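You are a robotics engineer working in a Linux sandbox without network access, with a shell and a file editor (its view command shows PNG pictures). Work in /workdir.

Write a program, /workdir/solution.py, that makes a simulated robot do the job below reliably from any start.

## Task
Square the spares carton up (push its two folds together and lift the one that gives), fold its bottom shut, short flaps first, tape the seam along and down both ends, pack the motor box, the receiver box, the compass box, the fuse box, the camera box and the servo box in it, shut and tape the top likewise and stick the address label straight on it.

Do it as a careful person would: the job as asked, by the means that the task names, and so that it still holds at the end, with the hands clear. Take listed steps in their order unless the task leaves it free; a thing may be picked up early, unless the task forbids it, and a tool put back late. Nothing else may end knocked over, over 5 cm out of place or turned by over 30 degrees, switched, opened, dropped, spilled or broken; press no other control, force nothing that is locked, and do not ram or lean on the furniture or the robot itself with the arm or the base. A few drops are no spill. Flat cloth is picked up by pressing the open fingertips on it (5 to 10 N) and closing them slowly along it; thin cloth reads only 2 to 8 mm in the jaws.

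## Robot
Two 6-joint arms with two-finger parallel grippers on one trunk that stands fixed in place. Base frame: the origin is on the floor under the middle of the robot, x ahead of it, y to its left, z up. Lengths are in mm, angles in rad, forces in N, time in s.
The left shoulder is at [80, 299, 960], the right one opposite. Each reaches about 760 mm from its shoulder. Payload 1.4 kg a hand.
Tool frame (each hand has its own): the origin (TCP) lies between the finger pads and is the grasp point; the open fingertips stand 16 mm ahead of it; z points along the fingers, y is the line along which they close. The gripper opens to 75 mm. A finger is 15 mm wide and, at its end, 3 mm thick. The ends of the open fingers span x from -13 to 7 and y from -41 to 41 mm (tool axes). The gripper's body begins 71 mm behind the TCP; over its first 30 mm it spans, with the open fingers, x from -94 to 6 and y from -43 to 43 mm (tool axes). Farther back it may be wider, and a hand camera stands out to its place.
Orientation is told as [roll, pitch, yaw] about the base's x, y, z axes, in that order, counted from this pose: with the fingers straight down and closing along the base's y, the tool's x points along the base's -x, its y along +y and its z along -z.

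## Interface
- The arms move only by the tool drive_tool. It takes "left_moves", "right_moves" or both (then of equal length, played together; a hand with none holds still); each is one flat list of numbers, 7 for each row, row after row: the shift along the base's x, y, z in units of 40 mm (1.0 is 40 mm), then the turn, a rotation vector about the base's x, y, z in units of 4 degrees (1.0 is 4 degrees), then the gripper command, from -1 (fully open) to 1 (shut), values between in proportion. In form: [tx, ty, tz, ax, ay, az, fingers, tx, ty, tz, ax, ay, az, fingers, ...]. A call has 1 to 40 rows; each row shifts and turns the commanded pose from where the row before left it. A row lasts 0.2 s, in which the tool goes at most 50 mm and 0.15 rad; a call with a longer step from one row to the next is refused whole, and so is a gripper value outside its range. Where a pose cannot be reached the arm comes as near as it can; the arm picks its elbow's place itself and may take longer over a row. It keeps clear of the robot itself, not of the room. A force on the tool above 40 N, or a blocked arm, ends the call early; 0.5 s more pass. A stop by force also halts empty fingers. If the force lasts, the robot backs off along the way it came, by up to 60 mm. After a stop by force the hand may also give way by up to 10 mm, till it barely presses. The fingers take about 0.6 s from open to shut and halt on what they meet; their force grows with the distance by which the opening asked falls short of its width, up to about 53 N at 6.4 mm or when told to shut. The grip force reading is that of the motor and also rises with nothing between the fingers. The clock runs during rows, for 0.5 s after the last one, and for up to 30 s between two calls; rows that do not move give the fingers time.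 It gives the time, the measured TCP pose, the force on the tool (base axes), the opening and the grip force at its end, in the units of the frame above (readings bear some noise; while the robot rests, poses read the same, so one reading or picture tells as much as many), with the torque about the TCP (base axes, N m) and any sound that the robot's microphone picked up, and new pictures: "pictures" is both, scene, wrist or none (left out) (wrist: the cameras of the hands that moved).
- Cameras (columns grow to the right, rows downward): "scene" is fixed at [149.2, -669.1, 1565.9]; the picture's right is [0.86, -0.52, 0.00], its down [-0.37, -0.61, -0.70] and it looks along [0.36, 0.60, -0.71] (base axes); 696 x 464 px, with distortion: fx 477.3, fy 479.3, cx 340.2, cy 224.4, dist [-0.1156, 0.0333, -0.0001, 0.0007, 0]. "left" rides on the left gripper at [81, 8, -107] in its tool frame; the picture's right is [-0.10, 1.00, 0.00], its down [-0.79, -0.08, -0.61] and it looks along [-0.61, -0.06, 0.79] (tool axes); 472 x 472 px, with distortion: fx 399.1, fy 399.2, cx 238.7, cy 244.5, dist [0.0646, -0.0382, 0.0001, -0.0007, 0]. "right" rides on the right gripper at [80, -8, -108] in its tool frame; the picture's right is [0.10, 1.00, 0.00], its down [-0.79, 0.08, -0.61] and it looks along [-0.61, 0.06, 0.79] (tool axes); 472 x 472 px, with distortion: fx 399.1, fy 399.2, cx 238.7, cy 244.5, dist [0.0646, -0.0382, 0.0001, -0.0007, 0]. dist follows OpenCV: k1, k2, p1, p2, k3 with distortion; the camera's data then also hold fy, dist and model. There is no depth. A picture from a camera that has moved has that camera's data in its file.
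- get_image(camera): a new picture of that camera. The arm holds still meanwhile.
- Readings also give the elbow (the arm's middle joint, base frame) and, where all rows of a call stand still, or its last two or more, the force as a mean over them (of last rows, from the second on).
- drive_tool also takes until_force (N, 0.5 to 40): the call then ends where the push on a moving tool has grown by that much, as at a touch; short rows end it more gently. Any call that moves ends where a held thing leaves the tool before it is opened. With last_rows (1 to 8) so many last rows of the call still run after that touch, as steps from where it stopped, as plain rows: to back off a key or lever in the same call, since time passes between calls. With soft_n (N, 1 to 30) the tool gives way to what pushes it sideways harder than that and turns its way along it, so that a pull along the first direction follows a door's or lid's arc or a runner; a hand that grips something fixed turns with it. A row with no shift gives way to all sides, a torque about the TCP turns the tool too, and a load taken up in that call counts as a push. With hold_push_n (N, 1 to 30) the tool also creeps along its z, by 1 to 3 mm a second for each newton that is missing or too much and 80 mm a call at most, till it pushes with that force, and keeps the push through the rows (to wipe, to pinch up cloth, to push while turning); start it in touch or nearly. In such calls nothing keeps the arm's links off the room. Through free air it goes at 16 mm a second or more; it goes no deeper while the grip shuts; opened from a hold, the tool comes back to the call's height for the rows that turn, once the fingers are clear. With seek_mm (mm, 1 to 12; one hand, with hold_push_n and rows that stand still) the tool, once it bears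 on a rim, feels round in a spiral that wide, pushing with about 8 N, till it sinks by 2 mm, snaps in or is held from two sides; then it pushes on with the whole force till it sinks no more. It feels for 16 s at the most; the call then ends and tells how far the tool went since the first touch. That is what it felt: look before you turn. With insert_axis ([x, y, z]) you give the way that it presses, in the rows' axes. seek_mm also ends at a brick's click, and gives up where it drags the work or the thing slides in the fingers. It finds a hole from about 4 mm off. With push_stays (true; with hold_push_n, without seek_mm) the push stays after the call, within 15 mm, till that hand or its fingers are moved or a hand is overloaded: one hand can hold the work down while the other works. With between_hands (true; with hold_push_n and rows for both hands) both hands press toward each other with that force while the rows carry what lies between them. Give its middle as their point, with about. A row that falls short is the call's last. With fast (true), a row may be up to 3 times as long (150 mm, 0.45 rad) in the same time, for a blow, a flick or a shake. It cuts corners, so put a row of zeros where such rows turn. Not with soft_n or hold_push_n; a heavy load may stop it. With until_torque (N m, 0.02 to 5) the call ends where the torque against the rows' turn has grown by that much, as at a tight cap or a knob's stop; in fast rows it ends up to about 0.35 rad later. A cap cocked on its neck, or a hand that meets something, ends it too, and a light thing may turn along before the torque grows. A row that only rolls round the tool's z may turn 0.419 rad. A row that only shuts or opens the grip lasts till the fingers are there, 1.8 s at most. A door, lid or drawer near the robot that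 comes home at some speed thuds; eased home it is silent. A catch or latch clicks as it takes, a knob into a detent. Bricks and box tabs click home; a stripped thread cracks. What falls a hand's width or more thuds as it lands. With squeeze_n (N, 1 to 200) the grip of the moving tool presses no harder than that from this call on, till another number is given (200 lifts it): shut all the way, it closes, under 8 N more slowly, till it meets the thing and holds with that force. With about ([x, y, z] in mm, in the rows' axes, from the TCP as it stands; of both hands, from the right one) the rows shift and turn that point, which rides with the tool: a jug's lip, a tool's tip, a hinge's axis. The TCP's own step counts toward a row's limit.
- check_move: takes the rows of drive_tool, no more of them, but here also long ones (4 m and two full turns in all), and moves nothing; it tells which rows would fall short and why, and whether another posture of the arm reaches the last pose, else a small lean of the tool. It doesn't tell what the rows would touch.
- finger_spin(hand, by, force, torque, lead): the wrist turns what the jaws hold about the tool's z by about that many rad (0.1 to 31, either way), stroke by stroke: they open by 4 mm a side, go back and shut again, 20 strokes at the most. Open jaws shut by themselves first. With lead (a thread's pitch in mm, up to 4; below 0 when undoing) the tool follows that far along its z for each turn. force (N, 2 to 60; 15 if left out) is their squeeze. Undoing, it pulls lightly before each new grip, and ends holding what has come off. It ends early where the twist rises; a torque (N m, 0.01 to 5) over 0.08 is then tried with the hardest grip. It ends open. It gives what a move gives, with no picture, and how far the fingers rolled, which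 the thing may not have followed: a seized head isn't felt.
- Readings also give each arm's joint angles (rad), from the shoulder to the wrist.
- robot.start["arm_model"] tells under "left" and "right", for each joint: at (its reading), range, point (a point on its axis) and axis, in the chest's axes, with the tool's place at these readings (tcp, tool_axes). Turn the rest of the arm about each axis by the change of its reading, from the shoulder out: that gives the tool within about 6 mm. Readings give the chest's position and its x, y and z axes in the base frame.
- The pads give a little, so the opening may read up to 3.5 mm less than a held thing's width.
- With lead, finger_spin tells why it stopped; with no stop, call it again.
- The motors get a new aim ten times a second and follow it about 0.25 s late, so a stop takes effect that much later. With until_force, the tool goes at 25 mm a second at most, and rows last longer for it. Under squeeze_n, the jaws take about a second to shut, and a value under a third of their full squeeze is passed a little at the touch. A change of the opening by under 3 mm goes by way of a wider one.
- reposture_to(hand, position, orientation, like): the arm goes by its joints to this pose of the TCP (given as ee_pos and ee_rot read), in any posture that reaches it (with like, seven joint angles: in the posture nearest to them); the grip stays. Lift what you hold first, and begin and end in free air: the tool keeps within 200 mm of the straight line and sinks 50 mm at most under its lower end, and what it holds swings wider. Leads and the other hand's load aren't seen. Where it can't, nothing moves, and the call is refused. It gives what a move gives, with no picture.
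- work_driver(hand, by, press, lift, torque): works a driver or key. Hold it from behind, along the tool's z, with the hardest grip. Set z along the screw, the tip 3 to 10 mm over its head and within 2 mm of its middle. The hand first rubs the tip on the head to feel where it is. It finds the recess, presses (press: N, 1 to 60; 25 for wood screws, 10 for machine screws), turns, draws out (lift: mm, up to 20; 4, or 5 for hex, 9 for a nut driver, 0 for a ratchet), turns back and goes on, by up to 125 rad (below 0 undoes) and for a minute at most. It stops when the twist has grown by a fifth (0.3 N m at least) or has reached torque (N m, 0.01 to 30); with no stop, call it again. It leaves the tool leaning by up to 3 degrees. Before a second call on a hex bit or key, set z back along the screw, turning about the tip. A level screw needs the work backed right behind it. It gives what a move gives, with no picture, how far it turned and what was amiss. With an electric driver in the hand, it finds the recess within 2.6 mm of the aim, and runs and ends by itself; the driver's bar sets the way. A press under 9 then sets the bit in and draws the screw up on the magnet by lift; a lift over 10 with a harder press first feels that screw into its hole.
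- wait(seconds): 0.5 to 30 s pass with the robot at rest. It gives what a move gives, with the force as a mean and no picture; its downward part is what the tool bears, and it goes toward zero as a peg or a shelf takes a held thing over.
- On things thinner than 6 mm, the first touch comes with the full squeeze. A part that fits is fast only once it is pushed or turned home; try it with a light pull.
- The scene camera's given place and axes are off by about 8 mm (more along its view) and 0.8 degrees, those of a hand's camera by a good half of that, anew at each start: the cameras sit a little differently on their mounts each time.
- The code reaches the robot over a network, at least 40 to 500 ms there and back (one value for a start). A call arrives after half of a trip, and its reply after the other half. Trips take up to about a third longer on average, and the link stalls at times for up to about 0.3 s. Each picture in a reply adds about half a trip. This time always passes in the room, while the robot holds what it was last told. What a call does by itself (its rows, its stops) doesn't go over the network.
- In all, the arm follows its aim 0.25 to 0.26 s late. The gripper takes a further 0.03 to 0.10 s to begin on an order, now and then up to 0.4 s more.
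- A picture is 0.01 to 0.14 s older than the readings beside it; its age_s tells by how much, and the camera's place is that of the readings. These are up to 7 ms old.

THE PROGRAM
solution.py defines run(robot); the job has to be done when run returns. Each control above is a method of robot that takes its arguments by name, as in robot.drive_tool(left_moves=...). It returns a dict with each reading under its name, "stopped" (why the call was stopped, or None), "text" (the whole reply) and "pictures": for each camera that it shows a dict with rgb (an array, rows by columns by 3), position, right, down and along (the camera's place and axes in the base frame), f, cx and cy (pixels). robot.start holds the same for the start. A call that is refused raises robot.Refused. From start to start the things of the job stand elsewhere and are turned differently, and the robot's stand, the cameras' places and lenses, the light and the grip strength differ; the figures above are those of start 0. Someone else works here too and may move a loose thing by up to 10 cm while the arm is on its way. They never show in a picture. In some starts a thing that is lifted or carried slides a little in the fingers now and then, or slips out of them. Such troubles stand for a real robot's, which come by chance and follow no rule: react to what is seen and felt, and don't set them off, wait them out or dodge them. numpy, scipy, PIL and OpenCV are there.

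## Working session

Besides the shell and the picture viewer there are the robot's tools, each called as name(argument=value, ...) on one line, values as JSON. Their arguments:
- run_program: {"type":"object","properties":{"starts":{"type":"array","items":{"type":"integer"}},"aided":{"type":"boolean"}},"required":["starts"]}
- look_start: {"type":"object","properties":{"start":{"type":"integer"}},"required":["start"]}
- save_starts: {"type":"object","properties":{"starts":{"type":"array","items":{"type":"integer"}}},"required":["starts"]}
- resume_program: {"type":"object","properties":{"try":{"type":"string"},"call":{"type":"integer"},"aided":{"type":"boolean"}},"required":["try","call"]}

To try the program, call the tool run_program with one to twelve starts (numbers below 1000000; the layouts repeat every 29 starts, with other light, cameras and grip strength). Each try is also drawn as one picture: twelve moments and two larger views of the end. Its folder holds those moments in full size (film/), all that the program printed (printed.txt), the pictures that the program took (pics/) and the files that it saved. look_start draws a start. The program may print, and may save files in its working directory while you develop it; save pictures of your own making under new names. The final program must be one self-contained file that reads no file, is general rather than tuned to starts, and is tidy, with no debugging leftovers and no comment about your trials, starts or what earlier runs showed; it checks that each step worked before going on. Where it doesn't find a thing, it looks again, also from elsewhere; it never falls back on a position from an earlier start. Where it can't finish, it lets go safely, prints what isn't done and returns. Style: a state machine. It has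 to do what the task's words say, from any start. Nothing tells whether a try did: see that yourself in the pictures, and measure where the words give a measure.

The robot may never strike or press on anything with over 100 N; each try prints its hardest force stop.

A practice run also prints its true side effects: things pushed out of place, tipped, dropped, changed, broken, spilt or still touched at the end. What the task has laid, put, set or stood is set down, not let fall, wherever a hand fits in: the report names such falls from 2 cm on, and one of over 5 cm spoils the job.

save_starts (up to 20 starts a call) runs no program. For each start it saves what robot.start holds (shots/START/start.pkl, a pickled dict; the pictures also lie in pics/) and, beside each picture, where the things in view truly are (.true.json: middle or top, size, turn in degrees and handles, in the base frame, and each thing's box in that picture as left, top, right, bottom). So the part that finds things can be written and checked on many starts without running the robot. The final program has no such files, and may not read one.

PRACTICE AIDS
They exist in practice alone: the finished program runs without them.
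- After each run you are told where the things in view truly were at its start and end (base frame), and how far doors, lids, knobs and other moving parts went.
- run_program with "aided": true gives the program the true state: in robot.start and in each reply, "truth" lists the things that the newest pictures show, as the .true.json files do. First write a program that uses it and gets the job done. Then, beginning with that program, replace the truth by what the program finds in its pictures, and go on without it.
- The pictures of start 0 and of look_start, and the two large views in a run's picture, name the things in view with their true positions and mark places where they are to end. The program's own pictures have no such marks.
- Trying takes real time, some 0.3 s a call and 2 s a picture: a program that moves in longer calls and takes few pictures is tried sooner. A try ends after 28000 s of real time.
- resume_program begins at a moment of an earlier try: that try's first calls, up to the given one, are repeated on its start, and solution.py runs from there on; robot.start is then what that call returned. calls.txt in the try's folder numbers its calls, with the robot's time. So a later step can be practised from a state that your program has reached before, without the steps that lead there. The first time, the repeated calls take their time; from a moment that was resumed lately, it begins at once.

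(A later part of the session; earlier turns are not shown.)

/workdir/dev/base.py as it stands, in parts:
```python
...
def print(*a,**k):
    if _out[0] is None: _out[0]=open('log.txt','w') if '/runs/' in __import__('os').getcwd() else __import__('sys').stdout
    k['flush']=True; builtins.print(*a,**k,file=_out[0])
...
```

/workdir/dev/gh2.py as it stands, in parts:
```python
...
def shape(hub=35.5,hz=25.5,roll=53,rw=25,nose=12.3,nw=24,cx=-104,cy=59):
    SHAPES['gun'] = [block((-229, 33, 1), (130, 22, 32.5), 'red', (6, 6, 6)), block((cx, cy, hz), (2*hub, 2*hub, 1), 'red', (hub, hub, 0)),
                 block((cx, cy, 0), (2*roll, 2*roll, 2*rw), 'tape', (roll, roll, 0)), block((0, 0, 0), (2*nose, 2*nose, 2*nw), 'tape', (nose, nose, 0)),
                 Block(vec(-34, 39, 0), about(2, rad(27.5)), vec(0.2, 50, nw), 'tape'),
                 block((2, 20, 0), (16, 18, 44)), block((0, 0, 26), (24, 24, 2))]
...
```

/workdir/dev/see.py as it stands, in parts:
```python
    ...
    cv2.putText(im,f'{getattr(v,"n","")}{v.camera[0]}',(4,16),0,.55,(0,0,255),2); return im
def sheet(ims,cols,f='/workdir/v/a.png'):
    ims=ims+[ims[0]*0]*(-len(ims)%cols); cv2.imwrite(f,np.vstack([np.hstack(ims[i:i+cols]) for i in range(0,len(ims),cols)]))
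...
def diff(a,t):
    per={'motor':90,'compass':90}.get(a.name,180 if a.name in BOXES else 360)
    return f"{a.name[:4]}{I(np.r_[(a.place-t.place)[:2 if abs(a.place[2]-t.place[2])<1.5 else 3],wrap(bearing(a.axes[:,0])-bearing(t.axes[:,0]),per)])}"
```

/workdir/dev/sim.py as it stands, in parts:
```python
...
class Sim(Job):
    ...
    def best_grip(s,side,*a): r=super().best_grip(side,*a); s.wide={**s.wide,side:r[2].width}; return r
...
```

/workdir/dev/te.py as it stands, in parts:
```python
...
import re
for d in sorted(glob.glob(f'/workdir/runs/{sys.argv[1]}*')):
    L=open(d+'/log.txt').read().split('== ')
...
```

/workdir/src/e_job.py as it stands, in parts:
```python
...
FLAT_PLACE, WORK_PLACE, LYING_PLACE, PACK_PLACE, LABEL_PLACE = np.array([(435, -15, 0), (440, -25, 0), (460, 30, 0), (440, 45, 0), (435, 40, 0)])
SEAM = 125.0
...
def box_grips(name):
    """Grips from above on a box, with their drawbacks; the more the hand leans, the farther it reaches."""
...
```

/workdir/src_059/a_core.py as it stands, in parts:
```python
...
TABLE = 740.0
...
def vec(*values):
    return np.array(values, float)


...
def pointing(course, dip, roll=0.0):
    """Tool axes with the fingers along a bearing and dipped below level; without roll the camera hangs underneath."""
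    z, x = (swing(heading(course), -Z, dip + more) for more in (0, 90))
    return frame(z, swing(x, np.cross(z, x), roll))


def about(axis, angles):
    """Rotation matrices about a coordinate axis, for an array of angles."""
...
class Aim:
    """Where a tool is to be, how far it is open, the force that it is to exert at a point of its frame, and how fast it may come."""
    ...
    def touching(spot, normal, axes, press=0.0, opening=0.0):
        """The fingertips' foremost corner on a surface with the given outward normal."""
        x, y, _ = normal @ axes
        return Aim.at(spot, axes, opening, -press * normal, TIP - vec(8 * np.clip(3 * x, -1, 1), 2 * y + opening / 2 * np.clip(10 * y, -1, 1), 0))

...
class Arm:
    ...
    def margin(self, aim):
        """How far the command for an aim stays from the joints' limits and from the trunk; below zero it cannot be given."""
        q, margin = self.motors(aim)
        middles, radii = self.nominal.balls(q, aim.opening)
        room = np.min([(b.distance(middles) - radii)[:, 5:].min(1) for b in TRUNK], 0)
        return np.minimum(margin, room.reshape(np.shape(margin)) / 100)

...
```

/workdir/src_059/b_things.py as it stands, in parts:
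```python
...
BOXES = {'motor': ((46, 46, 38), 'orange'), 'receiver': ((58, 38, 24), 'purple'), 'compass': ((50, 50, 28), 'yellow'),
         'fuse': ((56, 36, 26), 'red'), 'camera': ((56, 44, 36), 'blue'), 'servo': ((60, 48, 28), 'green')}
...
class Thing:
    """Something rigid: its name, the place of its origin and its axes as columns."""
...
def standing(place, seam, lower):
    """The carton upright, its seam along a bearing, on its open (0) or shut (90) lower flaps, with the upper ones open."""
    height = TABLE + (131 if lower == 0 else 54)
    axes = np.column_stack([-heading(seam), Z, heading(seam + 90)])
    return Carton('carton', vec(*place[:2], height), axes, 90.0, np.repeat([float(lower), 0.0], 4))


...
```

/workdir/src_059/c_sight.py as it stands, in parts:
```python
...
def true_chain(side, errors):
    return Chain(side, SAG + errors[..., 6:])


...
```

run_program(starts=[117,120,122,124,125,127,131,132,143,144])

```text
start 117: the program ran to its end; ended at 1034 s after 587 calls; force stops 0; side effects: none; picture: runs/060_start117/film.png
truly, at the start (base frame, mm): motor box middle [462.0, 337.0, 759.0], turned -79.0 degrees; spares carton inside top [461.0, 127.0, 823.0], turned -102.0 degrees; receiver box middle [564.0, 432.0, 752.0], turned 179.0 degrees; compass box middle [555.0, 529.0, 754.0], turned 123.0 degrees; fuse box middle [488.0, 444.0, 753.0], turned -124.0 degrees; camera box middle [383.0, 482.0, 758.0], turned 82.0 degrees; servo box middle [625.0, 289.0, 754.0], turned -67.0 degrees; address label middle [600.0, -447.0, 815.0], turned -113.0 degrees; spares carton back bottom flap middle [381.0, -19.0, 751.0], turned to 0.0 degrees (shut 90.0, open 0.0); spares carton right bottom flap middle [379.0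, -50.0, 745.0], turned to -0.0 degrees (shut 90.0, open 0.0); spares carton back wall middle [470.0, -39.0, 751.0], turned to 178.0 degrees (shut 90.0, open 0.0); spares carton right wall middle [464.0, -69.0, 745.0], turned to 2.0 degrees (shut 90.0, open 0.0); spares carton front bottom flap middle [415.0, 137.0, 742.0], turned to 0.0 degrees (shut 90.0, open 0.0); spares carton left bottom flap middle [426.0, 165.0, 748.0], turned to 0.0 degrees (shut 90.0, open 0.0); spares carton left wall middle [511.0, 147.0, 748.0], turned to 2.0 degrees (shut 90.0, open 0.0); spares carton back top flap middle [560.0, -59.0, 751.0], turned to 0.0 degrees (shut 90.0, open 0.0)
truly, at the end (base frame, mm): spares carton middle [530.0, 29.0, 792.0], turned -99.0 degrees; address label middle [411.0, 22.0, 845.0], turned -9.0 degrees; red tape gun middle [504.0, -271.0, 769.0], turned 10.0 degrees; spares carton left wall middle [465.0, 149.0, 792.0], turned to 87.7 degrees (shut 90.0, open 0.0); spares carton left top flap middle [461.0, 109.0, 837.0], turned to 93.7 degrees (shut 90.0, open 0.0); spares carton back top flap middle [407.0, 42.0, 843.0], turned to 90.2 degrees (shut 90.0, open 0.0); label feeder middle [624.0, -457.0, 777.0], turned -113.0 degrees; spares carton back wall middle [367.0, 48.0, 792.0], turned to 92.3 degrees (shut 90.0, open 0.0); spares carton right wall middle [431.0, -72.0, 792.0], turned to 87.7 degrees (shut 90.0, open 0.0); spares carton right top flap middle [436.0, -32.0, 836.0], turned to 94.6 degrees (shut 90.0, open 0.0)
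truly, parts that move: spares carton back bottom flap turns from 90 (shut) to 0 (open) degrees: 0 at the start, -1.4 to 90.5 on the way, 90 at the end; spares carton right bottom flap turns from 90 (shut) to 0 (open) degrees: -0 at the start, -0 to 172 on the way, 89.8 at the end; spares carton back wall turns from 90 (shut) to 0 (open) degrees: 178 at the start, 45 to 178 on the way, 92.3 at the end; spares carton right wall turns from 90 (shut) to 0 (open) degrees: 2 at the start, 2 to 135 on the way, 87.7 at the end; spares carton front bottom flap turns from 90 (shut) to 0 (open) degrees: 0 at the start, -1.5 to 90.4 on the way, 90.1 at the end; spares carton left bottom flap turns from 90 (shut) to 0 (open) degrees: 0 at the start, 0 to 172 on the way, 89.7 at the end; spares carton left wall turns from 90 (shut) to 0 (open) degrees: 2 at the start, 2 to 135 on the way, 87.7 at the end; spares carton back top flap turns from 90 (shut) to 0 (open) degrees: 0 at the start, -0.6 to 90.4 on the way, 90.2 at the end

start 120: the program ran to its end; ended at 1179 s after 625 calls; force stops 0; side effects: none; picture: runs/060_start120/film.png
truly, at the start (base frame, mm): motor box middle [405.0, 237.0, 759.0], turned -95.0 degrees; spares carton inside top [538.0, 45.0, 823.0], turned -178.0 degrees; receiver box middle [427.0, 394.0, 752.0], turned -6.0 degrees; compass box middle [481.0, 303.0, 754.0], turned 159.0 degrees; fuse box middle [614.0, 260.0, 753.0], turned -144.0 degrees; camera box middle [655.0, 437.0, 758.0], turned 178.0 degrees; servo box middle [513.0, 436.0, 754.0], turned 140.0 degrees; address label middle [676.0, -459.0, 815.0], turned -89.0 degrees; spares carton right wall middle [350.0, -7.0, 745.0], turned to 2.0 degrees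 (shut 90.0, open 0.0); spares carton right top flap middle [354.0, -95.0, 745.0], turned to -0.0 degrees (shut 90.0, open 0.0); spares carton back wall middle [381.0, -6.0, 751.0], turned to 178.0 degrees (shut 90.0, open 0.0); spares carton back top flap middle [384.0, -97.0, 751.0], turned to 0.0 degrees (shut 90.0, open 0.0); spares carton right bottom flap middle [347.0, 80.0, 745.0], turned to -0.0 degrees (shut 90.0, open 0.0); spares carton back bottom flap middle [377.0, 85.0, 751.0], turned to 0.0 degrees (shut 90.0, open 0.0); spares carton front top flap middle [544.0, -91.0, 742.0], turned to 0.0 degrees (shut 90.0, open 0.0); spares carton left wall middle [570.0, 2.0, 748.0], turned to 2.0 degrees (shut 90.0, open 0.0)
truly, at the end (base frame, mm): spares carton middle [528.0, 33.0, 792.0], turned -95.0 degrees; address label middle [417.0, 17.0, 845.0], turned -5.0 degrees; red tape gun middle [501.0, -272.0, 769.0], turned 10.0 degrees; spares carton left wall middle [456.0, 148.0, 792.0], turned to 87.6 degrees (shut 90.0, open 0.0); spares carton left top flap middle [454.0, 107.0, 836.0], turned to 94.4 degrees (shut 90.0, open 0.0); spares carton right wall middle [437.0, -75.0, 792.0], turned to 87.6 degrees (shut 90.0, open 0.0); spares carton back top flap middle [405.0, 37.0, 843.0], turned to 90.3 degrees (shut 90.0, open 0.0); spares carton back wall middle [365.0, 40.0, 792.0], turned to 92.4 degrees (shut 90.0, open 0.0); spares carton right top flap middle [439.0, -35.0, 835.0], turned to 95.9 degrees (shut 90.0, open 0.0)
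truly, parts that move: spares carton right wall turns from 90 (shut) to 0 (open) degrees: 2 at the start, 2 to 93.9 on the way, 87.6 at the end; spares carton right top flap turns from 90 (shut) to 0 (open) degrees: -0 at the start, -122.2 to 172 on the way, 95.9 at the end; spares carton back wall turns from 90 (shut) to 0 (open) degrees: 178 at the start, 45 to 178 on the way, 92.4 at the end; spares carton back top flap turns from 90 (shut) to 0 (open) degrees: 0 at the start, 0 to 90.5 on the way, 90.3 at the end; spares carton right bottom flap turns from 90 (shut) to 0 (open) degrees: -0 at the start, -0 to 172 on the way, 89.7 at the end; spares carton back bottom flap turns from 90 (shut) to 0 (open) degrees: 0 at the start, -1.4 to 90.5 on the way, 90 at the end; spares carton front top flap turns from 90 (shut) to 0 (open) degrees: 0 at the start, 0 to 90.4 on the way, 90.3 at the end; spares carton left wall turns from 90 (shut) to 0 (open) degrees: 2 at the start, 2 to 135 on the way, 87.6 at the end
pack: the fuse is not squarely in the jaws

start 122: the program ran to its end; ended at 1012 s after 571 calls; force stops 0; side effects: none; picture: runs/060_start122/film.png
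truly, at the start (base frame, mm): spares carton middle [367.0, 86.0, 742.0], turned -86.0 degrees; motor box middle [259.0, 331.0, 759.0], turned -134.0 degrees; spares carton inside top [323.0, 83.0, 823.0], turned -86.0 degrees; receiver box middle [352.0, 472.0, 752.0], turned 131.0 degrees; compass box middle [486.0, 279.0, 754.0], turned 154.0 degrees; fuse box middle [442.0, 368.0, 753.0], turned -83.0 degrees; camera box middle [434.0, 461.0, 758.0], turned 172.0 degrees; servo box middle [603.0, 336.0, 754.0], turned -21.0 degrees; spares carton back bottom flap middle [286.0, -79.0, 751.0], turned to 0.0 degrees (shut 90.0, open 0.0); spares carton front bottom flap middle [276.0, 81.0, 742.0], turned to 0.0 degrees (shut 90.0, open 0.0); spares carton back wall middle [377.0, -73.0, 751.0], turned to 178.0 degrees (shut 90.0, open 0.0); spares carton left bottom flap middle [278.0, 111.0, 748.0], turned to 0.0 degrees (shut 90.0, open 0.0); spares carton left wall middle [365.0, 116.0, 748.0], turned to 2.0 degrees (shut 90.0, open 0.0); spares carton back top flap middle [468.0, -68.0, 751.0], turned to 0.0 degrees (shut 90.0, open 0.0); spares carton front top flap middle [458.0, 92.0, 742.0], turned to 0.0 degrees (shut 90.0, open 0.0); spares carton left top flap middle [453.0, 122.0, 748.0], turned to 0.0 degrees (shut 90.0, open 0.0)
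truly, at the end (base frame, mm): spares carton middle [523.0, 34.0, 792.0], turned -93.0 degrees; address label middle [414.0, 14.0, 845.0], turned -4.0 degrees; red tape gun middle [412.0, -271.0, 769.0], turned 9.0 degrees; label feeder middle [529.0, -459.0, 777.0], turned -78.0 degrees; spares carton left wall middle [448.0, 147.0, 792.0], turned to 87.6 degrees (shut 90.0, open 0.0); spares carton left top flap middle [447.0, 107.0, 836.0], turned to 94.0 degrees (shut 90.0, open 0.0); spares carton right wall middle [435.0, -76.0, 792.0], turned to 87.6 degrees (shut 90.0, open 0.0); spares carton back top flap middle [400.0, 35.0, 843.0], turned to 90.2 degrees (shut 90.0, open 0.0); spares carton right top flap middle [436.0, -35.0, 837.0], turned to 93.2 degrees (shut 90.0, open 0.0); spares carton back wall middle [360.0, 37.0, 792.0], turned to 92.4 degrees (shut 90.0, open 0.0); spares carton front top flap middle [483.0, 36.0, 843.0], turned to 90.3 degrees (shut 90.0, open 0.0)
truly, parts that move: spares carton back bottom flap turns from 90 (shut) to 0 (open) degrees: 0 at the start, -1.3 to 90.4 on the way, 90 at the end; spares carton front bottom flap turns from 90 (shut) to 0 (open) degrees: 0 at the start, -1.5 to 90.4 on the way, 90 at the end; spares carton back wall turns from 90 (shut) to 0 (open) degrees: 178 at the start, 45 to 178 on the way, 92.4 at the end; spares carton left bottom flap turns from 90 (shut) to 0 (open) degrees: 0 at the start, 0 to 172 on the way, 89.7 at the end; spares carton left wall turns from 90 (shut) to 0 (open) degrees: 2 at the start, 2 to 135 on the way, 87.6 at the end; spares carton back top flap turns from 90 (shut) to 0 (open) degrees: 0 at the start, 0 to 90.4 on the way, 90.2 at the end; spares carton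 front top flap turns from 90 (shut) to 0 (open) degrees: 0 at the start, 0 to 90.4 on the way, 90.3 at the end; spares carton left top flap turns from 90 (shut) to 0 (open) degrees: 0 at the start, -116.5 to 172 on the way, 94 at the end

start 124: the program ran to its end; ended at 1062 s after 591 calls; force stops 0; side effects: none; picture: runs/060_start124/film.png
truly, at the start (base frame, mm): spares carton middle [446.0, 35.0, 742.0], turned 21.0 degrees; motor box middle [554.0, 264.0, 759.0], turned -103.0 degrees; spares carton inside top [461.0, -7.0, 823.0], turned 21.0 degrees; receiver box middle [359.0, 256.0, 752.0], turned 112.0 degrees; compass box middle [328.0, 410.0, 754.0], turned 9.0 degrees; fuse box middle [455.0, 419.0, 753.0], turned 67.0 degrees; camera box middle [672.0, 425.0, 758.0], turned 3.0 degrees; servo box middle [456.0, 287.0, 754.0], turned -145.0 degrees; address label middle [557.0, -489.0, 815.0], turned -60.0 degrees; spares carton left wall middle [417.0, 24.0, 748.0], turned to 2.0 degrees (shut 90.0, open 0.0); spares carton left bottom flap middle [448.0, -58.0, 748.0], turned to 0.0 degrees (shut 90.0, open 0.0); spares carton left top flap middle [387.0, 106.0, 748.0], turned to 0.0 degrees (shut 90.0, open 0.0); spares carton front bottom flap middle [478.0, -51.0, 742.0], turned to 0.0 degrees (shut 90.0, open 0.0); spares carton front top flap middle [413.0, 120.0, 742.0], turned to 0.0 degrees (shut 90.0, open 0.0); spares carton back top flap middle [563.0, 177.0, 751.0], turned to 0.0 degrees (shut 90.0, open 0.0); red tape gun middle [502.0, -271.0, 769.0], turned 10.0 degrees
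truly, at the end (base frame, mm): spares carton middle [531.0, 24.0, 792.0], turned -97.0 degrees; address label middle [415.0, 11.0, 845.0], turned -7.0 degrees; red tape gun middle [499.0, -272.0, 769.0], turned 9.0 degrees; spares carton left wall middle [462.0, 142.0, 792.0], turned to 87.7 degrees (shut 90.0, open 0.0); label feeder middle [579.0, -476.0, 777.0], turned -60.0 degrees; spares carton left top flap middle [459.0, 101.0, 836.0], turned to 94.2 degrees (shut 90.0, open 0.0); spares carton right wall middle [437.0, -80.0, 792.0], turned to 87.7 degrees (shut 90.0, open 0.0); spares carton back top flap middle [408.0, 33.0, 843.0], turned to 90.2 degrees (shut 90.0, open 0.0); spares carton back wall middle [368.0, 37.0, 792.0], turned to 92.3 degrees (shut 90.0, open 0.0); spares carton right top flap middle [440.0, -40.0, 835.0], turned to 95.3 degrees (shut 90.0, open 0.0)
truly, parts that move: spares carton left wall turns from 90 (shut) to 0 (open) degrees: 2 at the start, 2 to 135 on the way, 87.7 at the end; spares carton left bottom flap turns from 90 (shut) to 0 (open) degrees: 0 at the start, 0 to 172 on the way, 89.8 at the end; spares carton left top flap turns from 90 (shut) to 0 (open) degrees: 0 at the start, -112.6 to 172 on the way, 94.2 at the end; spares carton front bottom flap turns from 90 (shut) to 0 (open) degrees: 0 at the start, 0 to 90.5 on the way, 90 at the end; spares carton front top flap turns from 90 (shut) to 0 (open) degrees: 0 at the start, -1.5 to 90.4 on the way, 90.3 at the end; spares carton back top flap turns from 90 (shut) to 0 (open) degrees: 0 at the start, -0.2 to 90.4 on the way, 90.2 at the end; spares carton back wall turns from 90 (shut) to 0 (open) degrees: 178 at the start, 45 to 178 on the way, 92.3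 at the end; spares carton right top flap turns from 90 (shut) to 0 (open) degrees: -0 at the start, -120.8 to 172 on the way, 95.3 at the end

start 125: the program ran to its end; ended at 1048 s after 584 calls; force stops 0; side effects: none; picture: runs/060_start125/film.png
truly, at the start (base frame, mm): spares carton middle [456.0, 120.0, 742.0], turned -60.0 degrees; motor box middle [700.0, 351.0, 759.0], turned -55.0 degrees; spares carton inside top [418.0, 97.0, 823.0], turned -60.0 degrees; receiver box middle [613.0, 397.0, 752.0], turned 20.0 degrees; compass box middle [702.0, 268.0, 754.0], turned -63.0 degrees; fuse box middle [352.0, 441.0, 753.0], turned 88.0 degrees; camera box middle [511.0, 344.0, 758.0], turned -123.0 degrees; servo box middle [565.0, 487.0, 754.0], turned 27.0 degrees; address label middle [591.0, -422.0, 815.0], turned -97.0 degrees; spares carton front bottom flap middle [377.0, 74.0, 742.0], turned to 0.0 degrees (shut 90.0, open 0.0); spares carton left bottom flap middle [366.0, 102.0, 748.0], turned to 0.0 degrees (shut 90.0, open 0.0); spares carton back bottom flap middle [458.0, -65.0, 751.0], turned to 0.0 degrees (shut 90.0, open 0.0); spares carton left wall middle [441.0, 146.0, 748.0], turned to 2.0 degrees (shut 90.0, open 0.0); spares carton right bottom flap middle [476.0, -89.0, 745.0], turned to -0.0 degrees (shut 90.0, open 0.0); spares carton left top flap middle [517.0, 190.0, 748.0], turned to 0.0 degrees (shut 90.0, open 0.0); spares carton back wall middle [537.0, -19.0, 751.0], turned to 178.0 degrees (shut 90.0, open 0.0)
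truly, at the end (base frame, mm): spares carton middle [529.0, 20.0, 792.0], turned -96.0 degrees; address label middle [416.0, 3.0, 845.0], turned -6.0 degrees; spares carton left wall middle [458.0, 136.0, 792.0], turned to 87.7 degrees (shut 90.0, open 0.0); spares carton left top flap middle [456.0, 96.0, 836.0], turned to 94.2 degrees (shut 90.0, open 0.0); red tape gun middle [506.0, -220.0, 769.0], turned 10.0 degrees; label feeder middle [617.0, -425.0, 777.0], turned -97.0 degrees; spares carton right wall middle [436.0, -86.0, 792.0], turned to 87.7 degrees (shut 90.0, open 0.0); spares carton back top flap middle [406.0, 26.0, 843.0], turned to 90.2 degrees (shut 90.0, open 0.0); spares carton right top flap middle [439.0, -46.0, 836.0], turned to 94.1 degrees (shut 90.0, open 0.0); spares carton back wall middle [365.0, 30.0, 792.0], turned to 92.3 degrees (shut 90.0, open 0.0)
truly, parts that move: spares carton front bottom flap turns from 90 (shut) to 0 (open) degrees: 0 at the start, 0 to 90.4 on the way, 90 at the end; spares carton left bottom flap turns from 90 (shut) to 0 (open) degrees: 0 at the start, 0 to 172 on the way, 89.8 at the end; spares carton back bottom flap turns from 90 (shut) to 0 (open) degrees: 0 at the start, 0 to 90.4 on the way, 90 at the end; spares carton left wall turns from 90 (shut) to 0 (open) degrees: 2 at the start, 2 to 135 on the way, 87.7 at the end; spares carton right bottom flap turns from 90 (shut) to 0 (open) degrees: -0 at the start, -0 to 172 on the way, 89.8 at the end; spares carton left top flap turns from 90 (shut) to 0 (open) degrees: 0 at the start, -113.1 to 172 on the way, 94.2 at the end; spares carton back wall turns from 90 (shut) to 0 (open) degrees: 178 at the start, 45 to 178 on the way, 92.3 at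 the end; spares carton front top flap turns from 90 (shut) to 0 (open) degrees: 0 at the start, 0 to 90.4 on the way, 90.3 at the end

start 127: the program ran to its end; ended at 1232 s after 590 calls; force stops 0; side effects: none; picture: runs/060_start127/film.png
truly, at the start (base frame, mm): spares carton middle [488.0, 155.0, 742.0], turned -90.0 degrees; motor box middle [469.0, 342.0, 759.0], turned 169.0 degrees; spares carton inside top [443.0, 155.0, 823.0], turned -90.0 degrees; receiver box middle [561.0, 350.0, 752.0], turned 129.0 degrees; compass box middle [661.0, 206.0, 754.0], turned 66.0 degrees; fuse box middle [648.0, 340.0, 753.0], turned 51.0 degrees; camera box middle [560.0, 538.0, 758.0], turned 141.0 degrees; servo box middle [481.0, 447.0, 754.0], turned -62.0 degrees; address label middle [573.0, -380.0, 815.0], turned -90.0 degrees; spares carton back bottom flap middle [397.0, -5.0, 751.0], turned to 0.0 degrees (shut 90.0, open 0.0); spares carton left bottom flap middle [400.0, 185.0, 748.0], turned to 0.0 degrees (shut 90.0, open 0.0); spares carton front bottom flap middle [397.0, 155.0, 742.0], turned to 0.0 degrees (shut 90.0, open 0.0); spares carton back wall middle [488.0, -5.0, 751.0], turned to 178.0 degrees (shut 90.0, open 0.0); spares carton left wall middle [488.0, 185.0, 748.0], turned to 2.0 degrees (shut 90.0, open 0.0); spares carton left top flap middle [575.0, 185.0, 748.0], turned to 0.0 degrees (shut 90.0, open 0.0); red tape gun middle [502.0, -221.0, 769.0], turned 10.0 degrees
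truly, at the end (base frame, mm): spares carton middle [534.0, 28.0, 792.0], turned -99.0 degrees; address label middle [418.0, 19.0, 845.0], turned -9.0 degrees; red tape gun middle [494.0, -222.0, 769.0], turned 10.0 degrees; label feeder middle [599.0, -380.0, 777.0], turned -90.0 degrees; spares carton left top flap middle [466.0, 108.0, 836.0], turned to 95.0 degrees (shut 90.0, open 0.0); spares carton right wall middle [435.0, -73.0, 792.0], turned to 87.7 degrees (shut 90.0, open 0.0); spares carton back top flap middle [412.0, 41.0, 843.0], turned to 90.2 degrees (shut 90.0, open 0.0); spares carton back wall middle [372.0, 47.0, 792.0], turned to 92.3 degrees (shut 90.0, open 0.0); spares carton right top flap middle [440.0, -33.0, 835.0], turned to 95.9 degrees (shut 90.0, open 0.0)
truly, parts that move: spares carton back bottom flap turns from 90 (shut) to 0 (open) degrees: 0 at the start, 0 to 90.5 on the way, 90 at the end; spares carton left bottom flap turns from 90 (shut) to 0 (open) degrees: 0 at the start, 0 to 172 on the way, 89.7 at the end; spares carton front bottom flap turns from 90 (shut) to 0 (open) degrees: 0 at the start, 0 to 90.4 on the way, 90 at the end; spares carton back wall turns from 90 (shut) to 0 (open) degrees: 178 at the start, 45 to 178 on the way, 92.3 at the end; spares carton left wall turns from 90 (shut) to 0 (open) degrees: 2 at the start, 2 to 135 on the way, 87.7 at the end; spares carton left top flap turns from 90 (shut) to 0 (open) degrees: 0 at the start, -112.9 to 172 on the way, 95 at the end; spares carton front top flap turns from 90 (shut) to 0 (open) degrees: 0 at the start, -0.6 to 90.4 on the way, 90.3 at the end; spares carton back top flap turns from 90 (shut) to 0 (open) degrees: 0 at the start, -0.5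 to 90.5 on the way, 90.2 at the end

start 131: the program ran to its end; ended at 1098 s after 602 calls; force stops 0; side effects: none; picture: runs/060_start131/film.png
truly, at the start (base frame, mm): spares carton middle [431.0, 83.0, 742.0], turned -106.0 degrees; motor box middle [283.0, 259.0, 759.0], turned 150.0 degrees; spares carton inside top [388.0, 95.0, 823.0], turned -106.0 degrees; receiver box middle [453.0, 293.0, 752.0], turned -73.0 degrees; compass box middle [368.0, 317.0, 754.0], turned 54.0 degrees; fuse box middle [360.0, 486.0, 753.0], turned -89.0 degrees; camera box middle [589.0, 234.0, 758.0], turned 50.0 degrees; servo box middle [565.0, 358.0, 754.0], turned -114.0 degrees; address label middle [512.0, -509.0, 815.0], turned -92.0 degrees; spares carton back bottom flap middle [299.0, -45.0, 751.0], turned to 0.0 degrees (shut 90.0, open 0.0); spares carton right bottom flap middle [294.0, -75.0, 745.0], turned to -0.0 degrees (shut 90.0, open 0.0); spares carton back wall middle [387.0, -71.0, 751.0], turned to 178.0 degrees (shut 90.0, open 0.0); spares carton front bottom flap middle [343.0, 108.0, 742.0], turned to 0.0 degrees (shut 90.0, open 0.0); spares carton left bottom flap middle [355.0, 136.0, 748.0], turned to 0.0 degrees (shut 90.0, open 0.0); spares carton right wall middle [378.0, -100.0, 745.0], turned to 2.0 degrees (shut 90.0, open 0.0); spares carton left wall middle [439.0, 112.0, 748.0], turned to 2.0 degrees (shut 90.0, open 0.0)
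truly, at the end (base frame, mm): spares carton middle [523.0, 20.0, 792.0], turned -100.0 degrees; address label middle [403.0, 12.0, 845.0], turned -11.0 degrees; red tape gun middle [454.0, -319.0, 769.0], turned 9.0 degrees; label feeder middle [538.0, -510.0, 777.0], turned -92.0 degrees; spares carton left top flap middle [455.0, 101.0, 836.0], turned to 94.2 degrees (shut 90.0, open 0.0); spares carton back top flap middle [401.0, 35.0, 843.0], turned to 90.3 degrees (shut 90.0, open 0.0); spares carton back wall middle [361.0, 42.0, 792.0], turned to 92.3 degrees (shut 90.0, open 0.0); spares carton right wall middle [423.0, -79.0, 792.0], turned to 87.7 degrees (shut 90.0, open 0.0); spares carton right top flap middle [429.0, -39.0, 835.0], turned to 95.2 degrees (shut 90.0, open 0.0)
truly, parts that move: spares carton back bottom flap turns from 90 (shut) to 0 (open) degrees: 0 at the start, -1.5 to 90.5 on the way, 90 at the end; spares carton right bottom flap turns from 90 (shut) to 0 (open) degrees: -0 at the start, -0 to 172 on the way, 89.7 at the end; spares carton back wall turns from 90 (shut) to 0 (open) degrees: 178 at the start, 45 to 178 on the way, 92.3 at the end; spares carton front bottom flap turns from 90 (shut) to 0 (open) degrees: 0 at the start, -1.5 to 90.5 on the way, 90 at the end; spares carton left bottom flap turns from 90 (shut) to 0 (open) degrees: 0 at the start, 0 to 172 on the way, 89.8 at the end; spares carton right wall turns from 90 (shut) to 0 (open) degrees: 2 at the start, 2 to 135 on the way, 87.7 at the end; spares carton left wall turns from 90 (shut) to 0 (open) degrees: 2 at the start, 2 to 135 on the way, 87.7 at the end; spares carton left top flap turns from 90 (shut) to 0 (open) degrees: 0 at the start, -115.1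 to 172 on the way, 94.2 at the end
clear_boxes: a move ended early: stopped in row 5 (left hand): the held thing left the tool; the commanded pose is now the measured one

start 132: the program ran to its end; ended at 1052 s after 601 calls; force stops 0; side effects: none; picture: runs/060_start132/film.png
truly, at the start (base frame, mm): spares carton middle [478.0, 4.0, 742.0], turned -91.0 degrees; motor box middle [452.0, 282.0, 759.0], turned -61.0 degrees; spares carton inside top [434.0, 4.0, 823.0], turned -91.0 degrees; receiver box middle [367.0, 335.0, 752.0], turned 23.0 degrees; compass box middle [697.0, 340.0, 754.0], turned -107.0 degrees; fuse box middle [541.0, 243.0, 753.0], turned 46.0 degrees; camera box middle [484.0, 430.0, 758.0], turned 114.0 degrees; servo box middle [647.0, 205.0, 754.0], turned -122.0 degrees; address label middle [483.0, -576.0, 815.0], turned -93.0 degrees; spares carton back bottom flap middle [385.0, -155.0, 751.0], turned to 0.0 degrees (shut 90.0, open 0.0); spares carton front bottom flap middle [387.0, 5.0, 742.0], turned to 0.0 degrees (shut 90.0, open 0.0); spares carton right bottom flap middle [388.0, -185.0, 745.0], turned to -0.0 degrees (shut 90.0, open 0.0); spares carton left bottom flap middle [391.0, 35.0, 748.0], turned to 0.0 degrees (shut 90.0, open 0.0); spares carton left wall middle [479.0, 34.0, 748.0], turned to 2.0 degrees (shut 90.0, open 0.0); spares carton back wall middle [476.0, -156.0, 751.0], turned to 178.0 degrees (shut 90.0, open 0.0); spares carton right wall middle [476.0, -186.0, 745.0], turned to 2.0 degrees (shut 90.0, open 0.0)
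truly, at the end (base frame, mm): spares carton middle [518.0, 17.0, 792.0], turned -96.0 degrees; address label middle [404.0, 1.0, 845.0], turned -4.0 degrees; red tape gun middle [500.0, -370.0, 769.0], turned 10.0 degrees; label feeder middle [509.0, -578.0, 777.0], turned -93.0 degrees; spares carton left wall middle [447.0, 133.0, 792.0], turned to 87.7 degrees (shut 90.0, open 0.0); spares carton left top flap middle [445.0, 93.0, 836.0], turned to 94.2 degrees (shut 90.0, open 0.0); spares carton right wall middle [425.0, -89.0, 792.0], turned to 87.7 degrees (shut 90.0, open 0.0); spares carton right top flap middle [428.0, -49.0, 836.0], turned to 94.3 degrees (shut 90.0, open 0.0); spares carton back top flap middle [395.0, 23.0, 843.0], turned to 90.2 degrees (shut 90.0, open 0.0); spares carton back wall middle [354.0, 27.0, 792.0], turned to 92.3 degrees (shut 90.0, open 0.0)
truly, parts that move: spares carton back bottom flap turns from 90 (shut) to 0 (open) degrees: 0 at the start, -1.5 to 90.4 on the way, 90 at the end; spares carton front bottom flap turns from 90 (shut) to 0 (open) degrees: 0 at the start, -1.5 to 90.4 on the way, 90 at the end; spares carton right bottom flap turns from 90 (shut) to 0 (open) degrees: -0 at the start, -0 to 172 on the way, 89.7 at the end; spares carton left bottom flap turns from 90 (shut) to 0 (open) degrees: 0 at the start, 0 to 172 on the way, 89.8 at the end; spares carton left wall turns from 90 (shut) to 0 (open) degrees: 2 at the start, 2 to 135 on the way, 87.7 at the end; spares carton back wall turns from 90 (shut) to 0 (open) degrees: 178 at the start, 45 to 178 on the way, 92.3 at the end; spares carton right wall turns from 90 (shut) to 0 (open) degrees: 2 at the start, 2 to 135 on the way, 87.7 at the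 end; spares carton left top flap turns from 90 (shut) to 0 (open) degrees: 0 at the start, -114.6 to 172 on the way, 94.2 at the end

start 143: the program ran to its end; ended at 840 s after 407 calls; force stops 0; side effects: none; picture: runs/060_start143/film.png
truly, at the start (base frame, mm): spares carton middle [467.0, 146.0, 742.0], turned -67.0 degrees; motor box middle [657.0, 297.0, 759.0], turned 73.0 degrees; spares carton inside top [426.0, 128.0, 823.0], turned -67.0 degrees; receiver box middle [471.0, 574.0, 752.0], turned -64.0 degrees; compass box middle [740.0, 381.0, 754.0], turned 3.0 degrees; fuse box middle [434.0, 389.0, 753.0], turned -83.0 degrees; camera box middle [568.0, 532.0, 758.0], turned -78.0 degrees; servo box middle [537.0, 355.0, 754.0], turned -1.0 degrees; address label middle [524.0, -401.0, 815.0], turned -78.0 degrees; spares carton front bottom flap middle [383.0, 110.0, 742.0], turned to 0.0 degrees (shut 90.0, open 0.0); spares carton back bottom flap middle [447.0, -37.0, 751.0], turned to 0.0 degrees (shut 90.0, open 0.0); spares carton left bottom flap middle [375.0, 139.0, 748.0], turned to 0.0 degrees (shut 90.0, open 0.0); spares carton right bottom flap middle [462.0, -63.0, 745.0], turned to -0.0 degrees (shut 90.0, open 0.0); spares carton back wall middle [530.0, -1.0, 751.0], turned to 178.0 degrees (shut 90.0, open 0.0); spares carton left wall middle [455.0, 174.0, 748.0], turned to 2.0 degrees (shut 90.0, open 0.0); spares carton left top flap middle [535.0, 208.0, 748.0], turned to 0.0 degrees (shut 90.0, open 0.0)
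truly, at the end (base frame, mm): spares carton middle [501.0, 80.0, 792.0], turned -58.0 degrees; motor box middle [378.0, 525.0, 759.0], turned -172.0 degrees; spares carton inside top [432.0, 37.0, 748.0], turned -58.0 degrees; receiver box middle [471.0, 574.0, 752.0], turned -64.0 degrees; compass box middle [836.0, 363.0, 754.0], turned 4.0 degrees; fuse box middle [434.0, 389.0, 753.0], turned -83.0 degrees; camera box middle [568.0, 532.0, 758.0], turned -78.0 degrees; servo box middle [537.0, 355.0, 754.0], turned -1.0 degrees; address label middle [524.0, -401.0, 815.0], turned -78.0 degrees; spares carton left top flap middle [356.0, 159.0, 861.0], turned to -57.0 degrees (shut 90.0, open 0.0); red tape gun middle [413.0, -525.0, 769.0], turned 16.0 degrees; label feeder middle [550.0, -395.0, 777.0], turned -78.0 degrees; spares carton left wall middle [375.0, 130.0, 792.0], turned to 87.8 degrees (shut 90.0, open 0.0); spares carton front top flap middle [501.0, 80.0, 884.0], turned to 0.8 degrees (shut 90.0, open 0.0); spares carton left bottom flap middle [397.0, 96.0, 747.0], turned to 92.2 degrees (shut 90.0, open 0.0); spares carton right top flap middle [512.0, -90.0, 859.0], turned to -61.0 degrees (shut 90.0, open 0.0)
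truly, parts that move: spares carton front bottom flap turns from 90 (shut) to 0 (open) degrees: 0 at the start, 0 to 90.5 on the way, 90.3 at the end; spares carton back bottom flap turns from 90 (shut) to 0 (open) degrees: 0 at the start, 0 to 90.5 on the way, 90.3 at the end; spares carton left bottom flap turns from 90 (shut) to 0 (open) degrees: 0 at the start, 0 to 172 on the way, 92.2 at the end; spares carton right bottom flap turns from 90 (shut) to 0 (open) degrees: -0 at the start, -0 to 172 on the way, 92.6 at the end; spares carton back wall turns from 90 (shut) to 0 (open) degrees: 178 at the start, 45 to 178 on the way, 92.2 at the end; spares carton left wall turns from 90 (shut) to 0 (open) degrees: 2 at the start, 2 to 135 on the way, 87.8 at the end; spares carton left top flap turns from 90 (shut) to 0 (open) degrees: 0 at the start, -111.4 to 0 on the way, -57 at the end; spares carton front top flap turns from 90 (shut) to 0 (open) degrees: 0 at the start, 0 to 1.4 on the way, 0.8 at the end
pack: no room to grip the compass
pack: no room to grip the compass
pack: no room to grip the compass
pack: no room to grip the compass
pack: no room to grip the compass
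pack: no room to grip the compass
pack: no room to grip the compass
pack: no room to grip the compass
pack: no room to grip the compass
Not done: pack (at the top of the carton) and all that follows it.

start 144: the program ran to its end; ended at 1158 s after 562 calls; force stops 0; side effects: none; picture: runs/060_start144/film.png
truly, at the start (base frame, mm): motor box middle [292.0, 347.0, 759.0], turned -95.0 degrees; spares carton inside top [448.0, 113.0, 823.0], turned -110.0 degrees; receiver box middle [436.0, 531.0, 752.0], turned 148.0 degrees; compass box middle [434.0, 443.0, 754.0], turned 150.0 degrees; fuse box middle [549.0, 409.0, 753.0], turned 44.0 degrees; camera box middle [471.0, 297.0, 758.0], turned 178.0 degrees; servo box middle [349.0, 520.0, 754.0], turned 92.0 degrees; address label middle [518.0, -474.0, 815.0], turned -53.0 degrees; spares carton back bottom flap middle [349.0, -21.0, 751.0], turned to 0.0 degrees (shut 90.0, open 0.0); spares carton back wall middle [435.0, -53.0, 751.0], turned to 178.0 degrees (shut 90.0, open 0.0); spares carton right wall middle [424.0, -81.0, 745.0], turned to 2.0 degrees (shut 90.0, open 0.0); spares carton front bottom flap middle [404.0, 129.0, 742.0], turned to 0.0 degrees (shut 90.0, open 0.0); spares carton left bottom flap middle [418.0, 156.0, 748.0], turned to 0.0 degrees (shut 90.0, open 0.0); spares carton back top flap middle [520.0, -84.0, 751.0], turned to 0.0 degrees (shut 90.0, open 0.0); spares carton left wall middle [500.0, 125.0, 748.0], turned to 2.0 degrees (shut 90.0, open 0.0); red tape gun middle [452.0, -271.0, 769.0], turned 10.0 degrees
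truly, at the end (base frame, mm): spares carton middle [541.0, 26.0, 792.0], turned -96.0 degrees; address label middle [428.0, 10.0, 845.0], turned -6.0 degrees; red tape gun middle [454.0, -269.0, 769.0], turned 10.0 degrees; label feeder middle [539.0, -459.0, 777.0], turned -53.0 degrees; spares carton left wall middle [471.0, 142.0, 792.0], turned to 87.7 degrees (shut 90.0, open 0.0); spares carton left top flap middle [468.0, 102.0, 836.0], turned to 94.8 degrees (shut 90.0, open 0.0); spares carton right wall middle [448.0, -80.0, 792.0], turned to 87.7 degrees (shut 90.0, open 0.0); spares carton back top flap middle [418.0, 32.0, 843.0], turned to 90.3 degrees (shut 90.0, open 0.0); spares carton back wall middle [378.0, 36.0, 792.0], turned to 92.3 degrees (shut 90.0, open 0.0); spares carton right top flap middle [450.0, -40.0, 835.0], turned to 96.0 degrees (shut 90.0, open 0.0)
truly, parts that move: spares carton back bottom flap turns from 90 (shut) to 0 (open) degrees: 0 at the start, 0 to 90.5 on the way, 90 at the end; spares carton back wall turns from 90 (shut) to 0 (open) degrees: 178 at the start, 45 to 178 on the way, 92.3 at the end; spares carton right wall turns from 90 (shut) to 0 (open) degrees: 2 at the start, 2 to 135 on the way, 87.7 at the end; spares carton front bottom flap turns from 90 (shut) to 0 (open) degrees: 0 at the start, 0 to 90.4 on the way, 90 at the end; spares carton left bottom flap turns from 90 (shut) to 0 (open) degrees: 0 at the start, 0 to 172 on the way, 89.8 at the end; spares carton back top flap turns from 90 (shut) to 0 (open) degrees: 0 at the start, -0.9 to 90.5 on the way, 90.3 at the end; spares carton left wall turns from 90 (shut) to 0 (open) degrees: 2 at the start, 2 to 135 on the way, 87.7 at the end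; spares carton left top flap turns from 90 (shut) to 0 (open) degrees: 0 at the start, -115 to 172 on the way, 94.8 at the end
```

```bash
cd /workdir && cp -r src src_060 && cp solution.py solution_060.py && ls runs/060_start143 runs/060_start143/film && ls runs/060_start143/pics | grep png | sed 's/.png//' | awk -F_ '$1>245{printf "%s%s ",$1,substr($2,1,1)}' | cut -c1-700; echo; sed -n '268,272p' runs/060_start143/calls.txt | cut -c1-260
```

```text
runs/060_start143:
calls.txt
film
film.png
pics
printed.txt
solution.py

runs/060_start143/film:
00_0s.png
01_76s.png
02_109s.png
03_205s.png
04_370s.png
05_449s.png
06_566s.png
07_608s.png
08_685s.png
09_777s.png
10_798s.png
11_840s.png
247l 249r 250s 262l 264r 265s 273l 275r 276s 279l 290l 293r 294s 296l 298r 299s 302l 303s 314l 316r 317s 320l 321s 330l 332r 333s 336l 337s 346l 348r 349s 351l 353r 354s 357l 358s 368l 370r 371s 373l 375r 376s 379l 380s 389l 391r 392s 395l 396s 405l 407r 408s 410l 412r 413s 416l 417s 426l 428r 429s 432l 433s 

268 584.0 s drive_tool
269 584.3 s get_image
270 584.7 s get_image
271 586.2 s drive_tool
272 587.6 s drive_tool
```

```bash
cd /workdir && cat > dev/sp.py <<'E'
"""contact sheet of a run's own pics: sp.py RUN H cols 279l ..."""
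import sys,cv2,glob,numpy as np
R=glob.glob(f'/workdir/runs/{sys.argv[1]}*')[0]; H=int(sys.argv[2]); cols=int(sys.argv[3]); ims=[]
for a in sys.argv[4:]:
    c={'s':'scene','S':'scene','l':'left','r':'right'}[a[-1]]; im=cv2.imread(f'{R}/pics/{int(a[:-1]):03d}_{c}.png')
    if im is None: print('missing',a); continue
    if a[-1]=='s': im=im[60:320,150:410]
    im=cv2.resize(im,(int(im.shape[1]*H/im.shape[0]),H),interpolation=cv2.INTER_AREA if H<im.shape[0] else cv2.INTER_CUBIC)
    cv2.putText(im,a,(4,16),0,.55,(0,0,255),2); ims.append(im)
rows=[np.hstack(ims[i:i+cols]) for i in range(0,len(ims),cols)]; W=max(r.shape[1] for r in rows)
cv2.imwrite('/workdir/v/a.png',np.vstack([np.pad(r,((0,0),(0,W-r.shape[1]),(0,0))) for r in rows]))
E
python3 dev/sp.py 060_start143 320 4 276s 279l 294s 302l; cat > /tmp/r1.py <<'E'
import sys; sys.path.insert(0,'/workdir/dev')
from sim import *
J=Sim(0); J.things={'carton':standing(PACK_PLACE,SEAM,90)}; J.left.chain=true_chain('left',np.zeros(17))
for name in BOXES:
    o=[]
    for yaw in (0,15,30,45,60,75,90):
        r=next((r for r in range(800,600,-5) if J.best_grip('left',Thing(name,vec(80+r,300,TABLE),about(2,rad(yaw))),box_grips(name))[0]>1),0); o.append(r)
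    print(name,o)
for dip in (10,15,20,25,30,35,40):
  for roll in (0,90,115):
    print(dip,roll,next((r for r in range(820,600,-2) if J.left.margin(Aim.touching(vec(80+r,300,TABLE+28),Z,pointing(0,dip,roll)))>0.005),0),end='; ')
E
python3 /tmp/r1.py
```

```text
motor [705, 705, 695, 675, 695, 705, 705]
receiver [710, 710, 705, 680, 675, 695, 700]
compass [705, 705, 700, 680, 700, 705, 705]
fuse [710, 710, 700, 680, 675, 695, 700]
camera [710, 710, 700, 680, 675, 695, 705]
servo [710, 710, 705, 680, 680, 700, 705]
10 0 746; 10 90 740; 10 115 740; 15 0 740; 15 90 742; 15 115 742; 20 0 732; 20 90 740; 20 115 742; 25 0 720; 25 90 734; 25 115 738; 30 0 708; 30 90 726; 30 115 732; 35 0 692; 35 90 716; 35 115 724; 40 0 676; 40 90 704; 40 115 714; 
```

View /workdir/v/a.png

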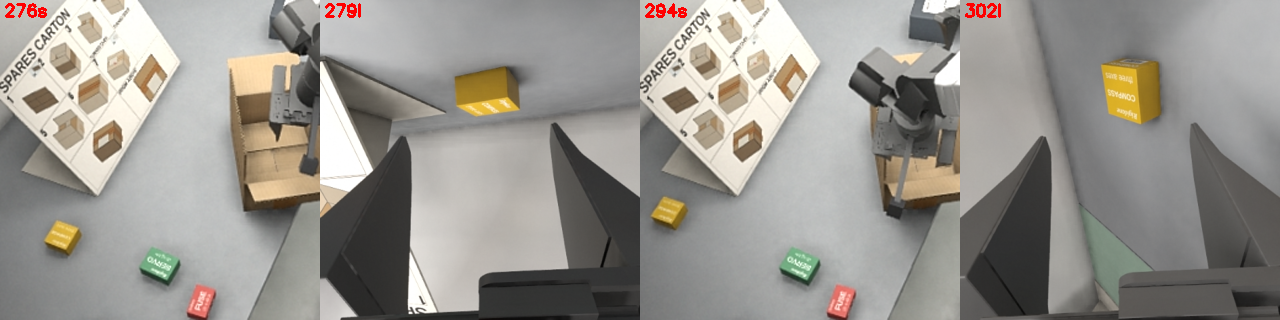

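```bash
cd /workdir && cat > dev/vf.py <<'E'
"""proof sheet: per run bottom seam (left, right cam), packed carton, top seam (left, right), label"""
import sys,cv2,glob,re,os,numpy as np
H=int(os.environ.get('H',230)); rows=[]
for run in sys.argv[1:]:
    R=glob.glob(f'/workdir/runs/{run}*')[0]; P=sorted((int(os.path.basename(f).split('_')[0]),os.path.basename(f).split('_')[1][0],f) for f in glob.glob(R+'/pics/*.png'))
    def pat(i,s,g): return i+len(s)<=len(P) and all(P[i+k][1]==c for k,c in enumerate(s)) and all(P[i+k+1][0]-P[i+k][0] in d for k,d in enumerate(g))
    T=[i for i in range(len(P)-4) if pat(i,'rslrs',[(1,),(1,),range(14,40),(1,)])]
    after=[next(j for j in range(i+3,len(P)) if pat(j,'lrs',[(2,3),(1,)])) for i in T]
    gaps=np.diff(after); k=int(gaps.argmax()); b,t=after[k],after[-1]
    F=[i for i in range(b,after[k+1]) if pat(i,'lrslsl',[(1,),(1,),(1,),(1,),range(5,15)])]
    tiles=[b,b+1,F[-1]+5,t,t+1,max(i for i in range(len(P)) if P[i][1]=='l')]
    ims=[cv2.resize(cv2.imread(P[i][2])[:(330 if n!=2 else 330)],(H*472//330,H),interpolation=cv2.INTER_AREA) for n,i in enumerate(tiles)]
    cv2.putText(ims[0],f"{R.split('start')[1]} tapings {len(T)} packs {len(F)}",(4,16),0,.55,(0,0,255),2); rows.append(np.hstack(ims))
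cv2.imwrite('/workdir/v/a.png',np.vstack(rows))
E
H=190 python3 dev/vf.py 060_start{117,120,122,124,125}
```

```text
Traceback (most recent call last):
  File "/workdir/dev/vf.py", line 11, in <module>
    tiles=[b,b+1,F[-1]+5,t,t+1,max(i for i in range(len(P)) if P[i][1]=='l')]
                 ~^^^^
IndexError: list index out of range
```

View /workdir/v/a.png

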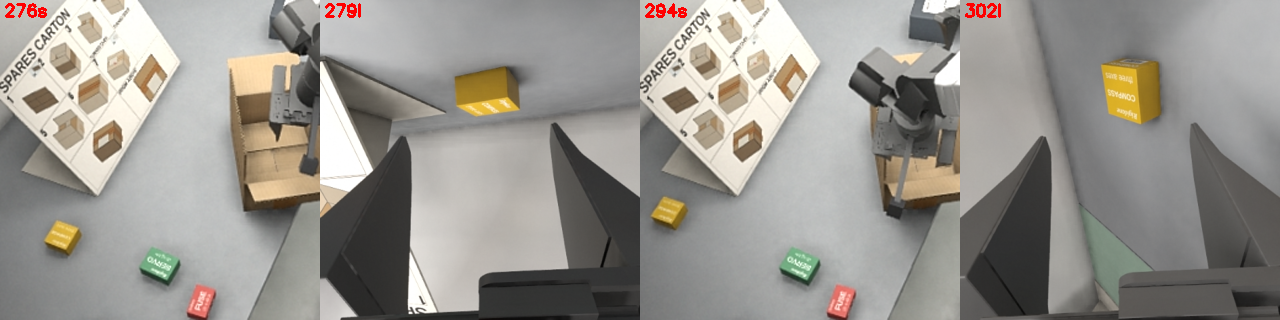

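```bash
cd /workdir && sed -i "s/'lrslsl'/'slrlsl'/" dev/vf.py && H=190 python3 dev/vf.py 060_start{117,120,122,124,125} && echo ok
```

```text
ok
```

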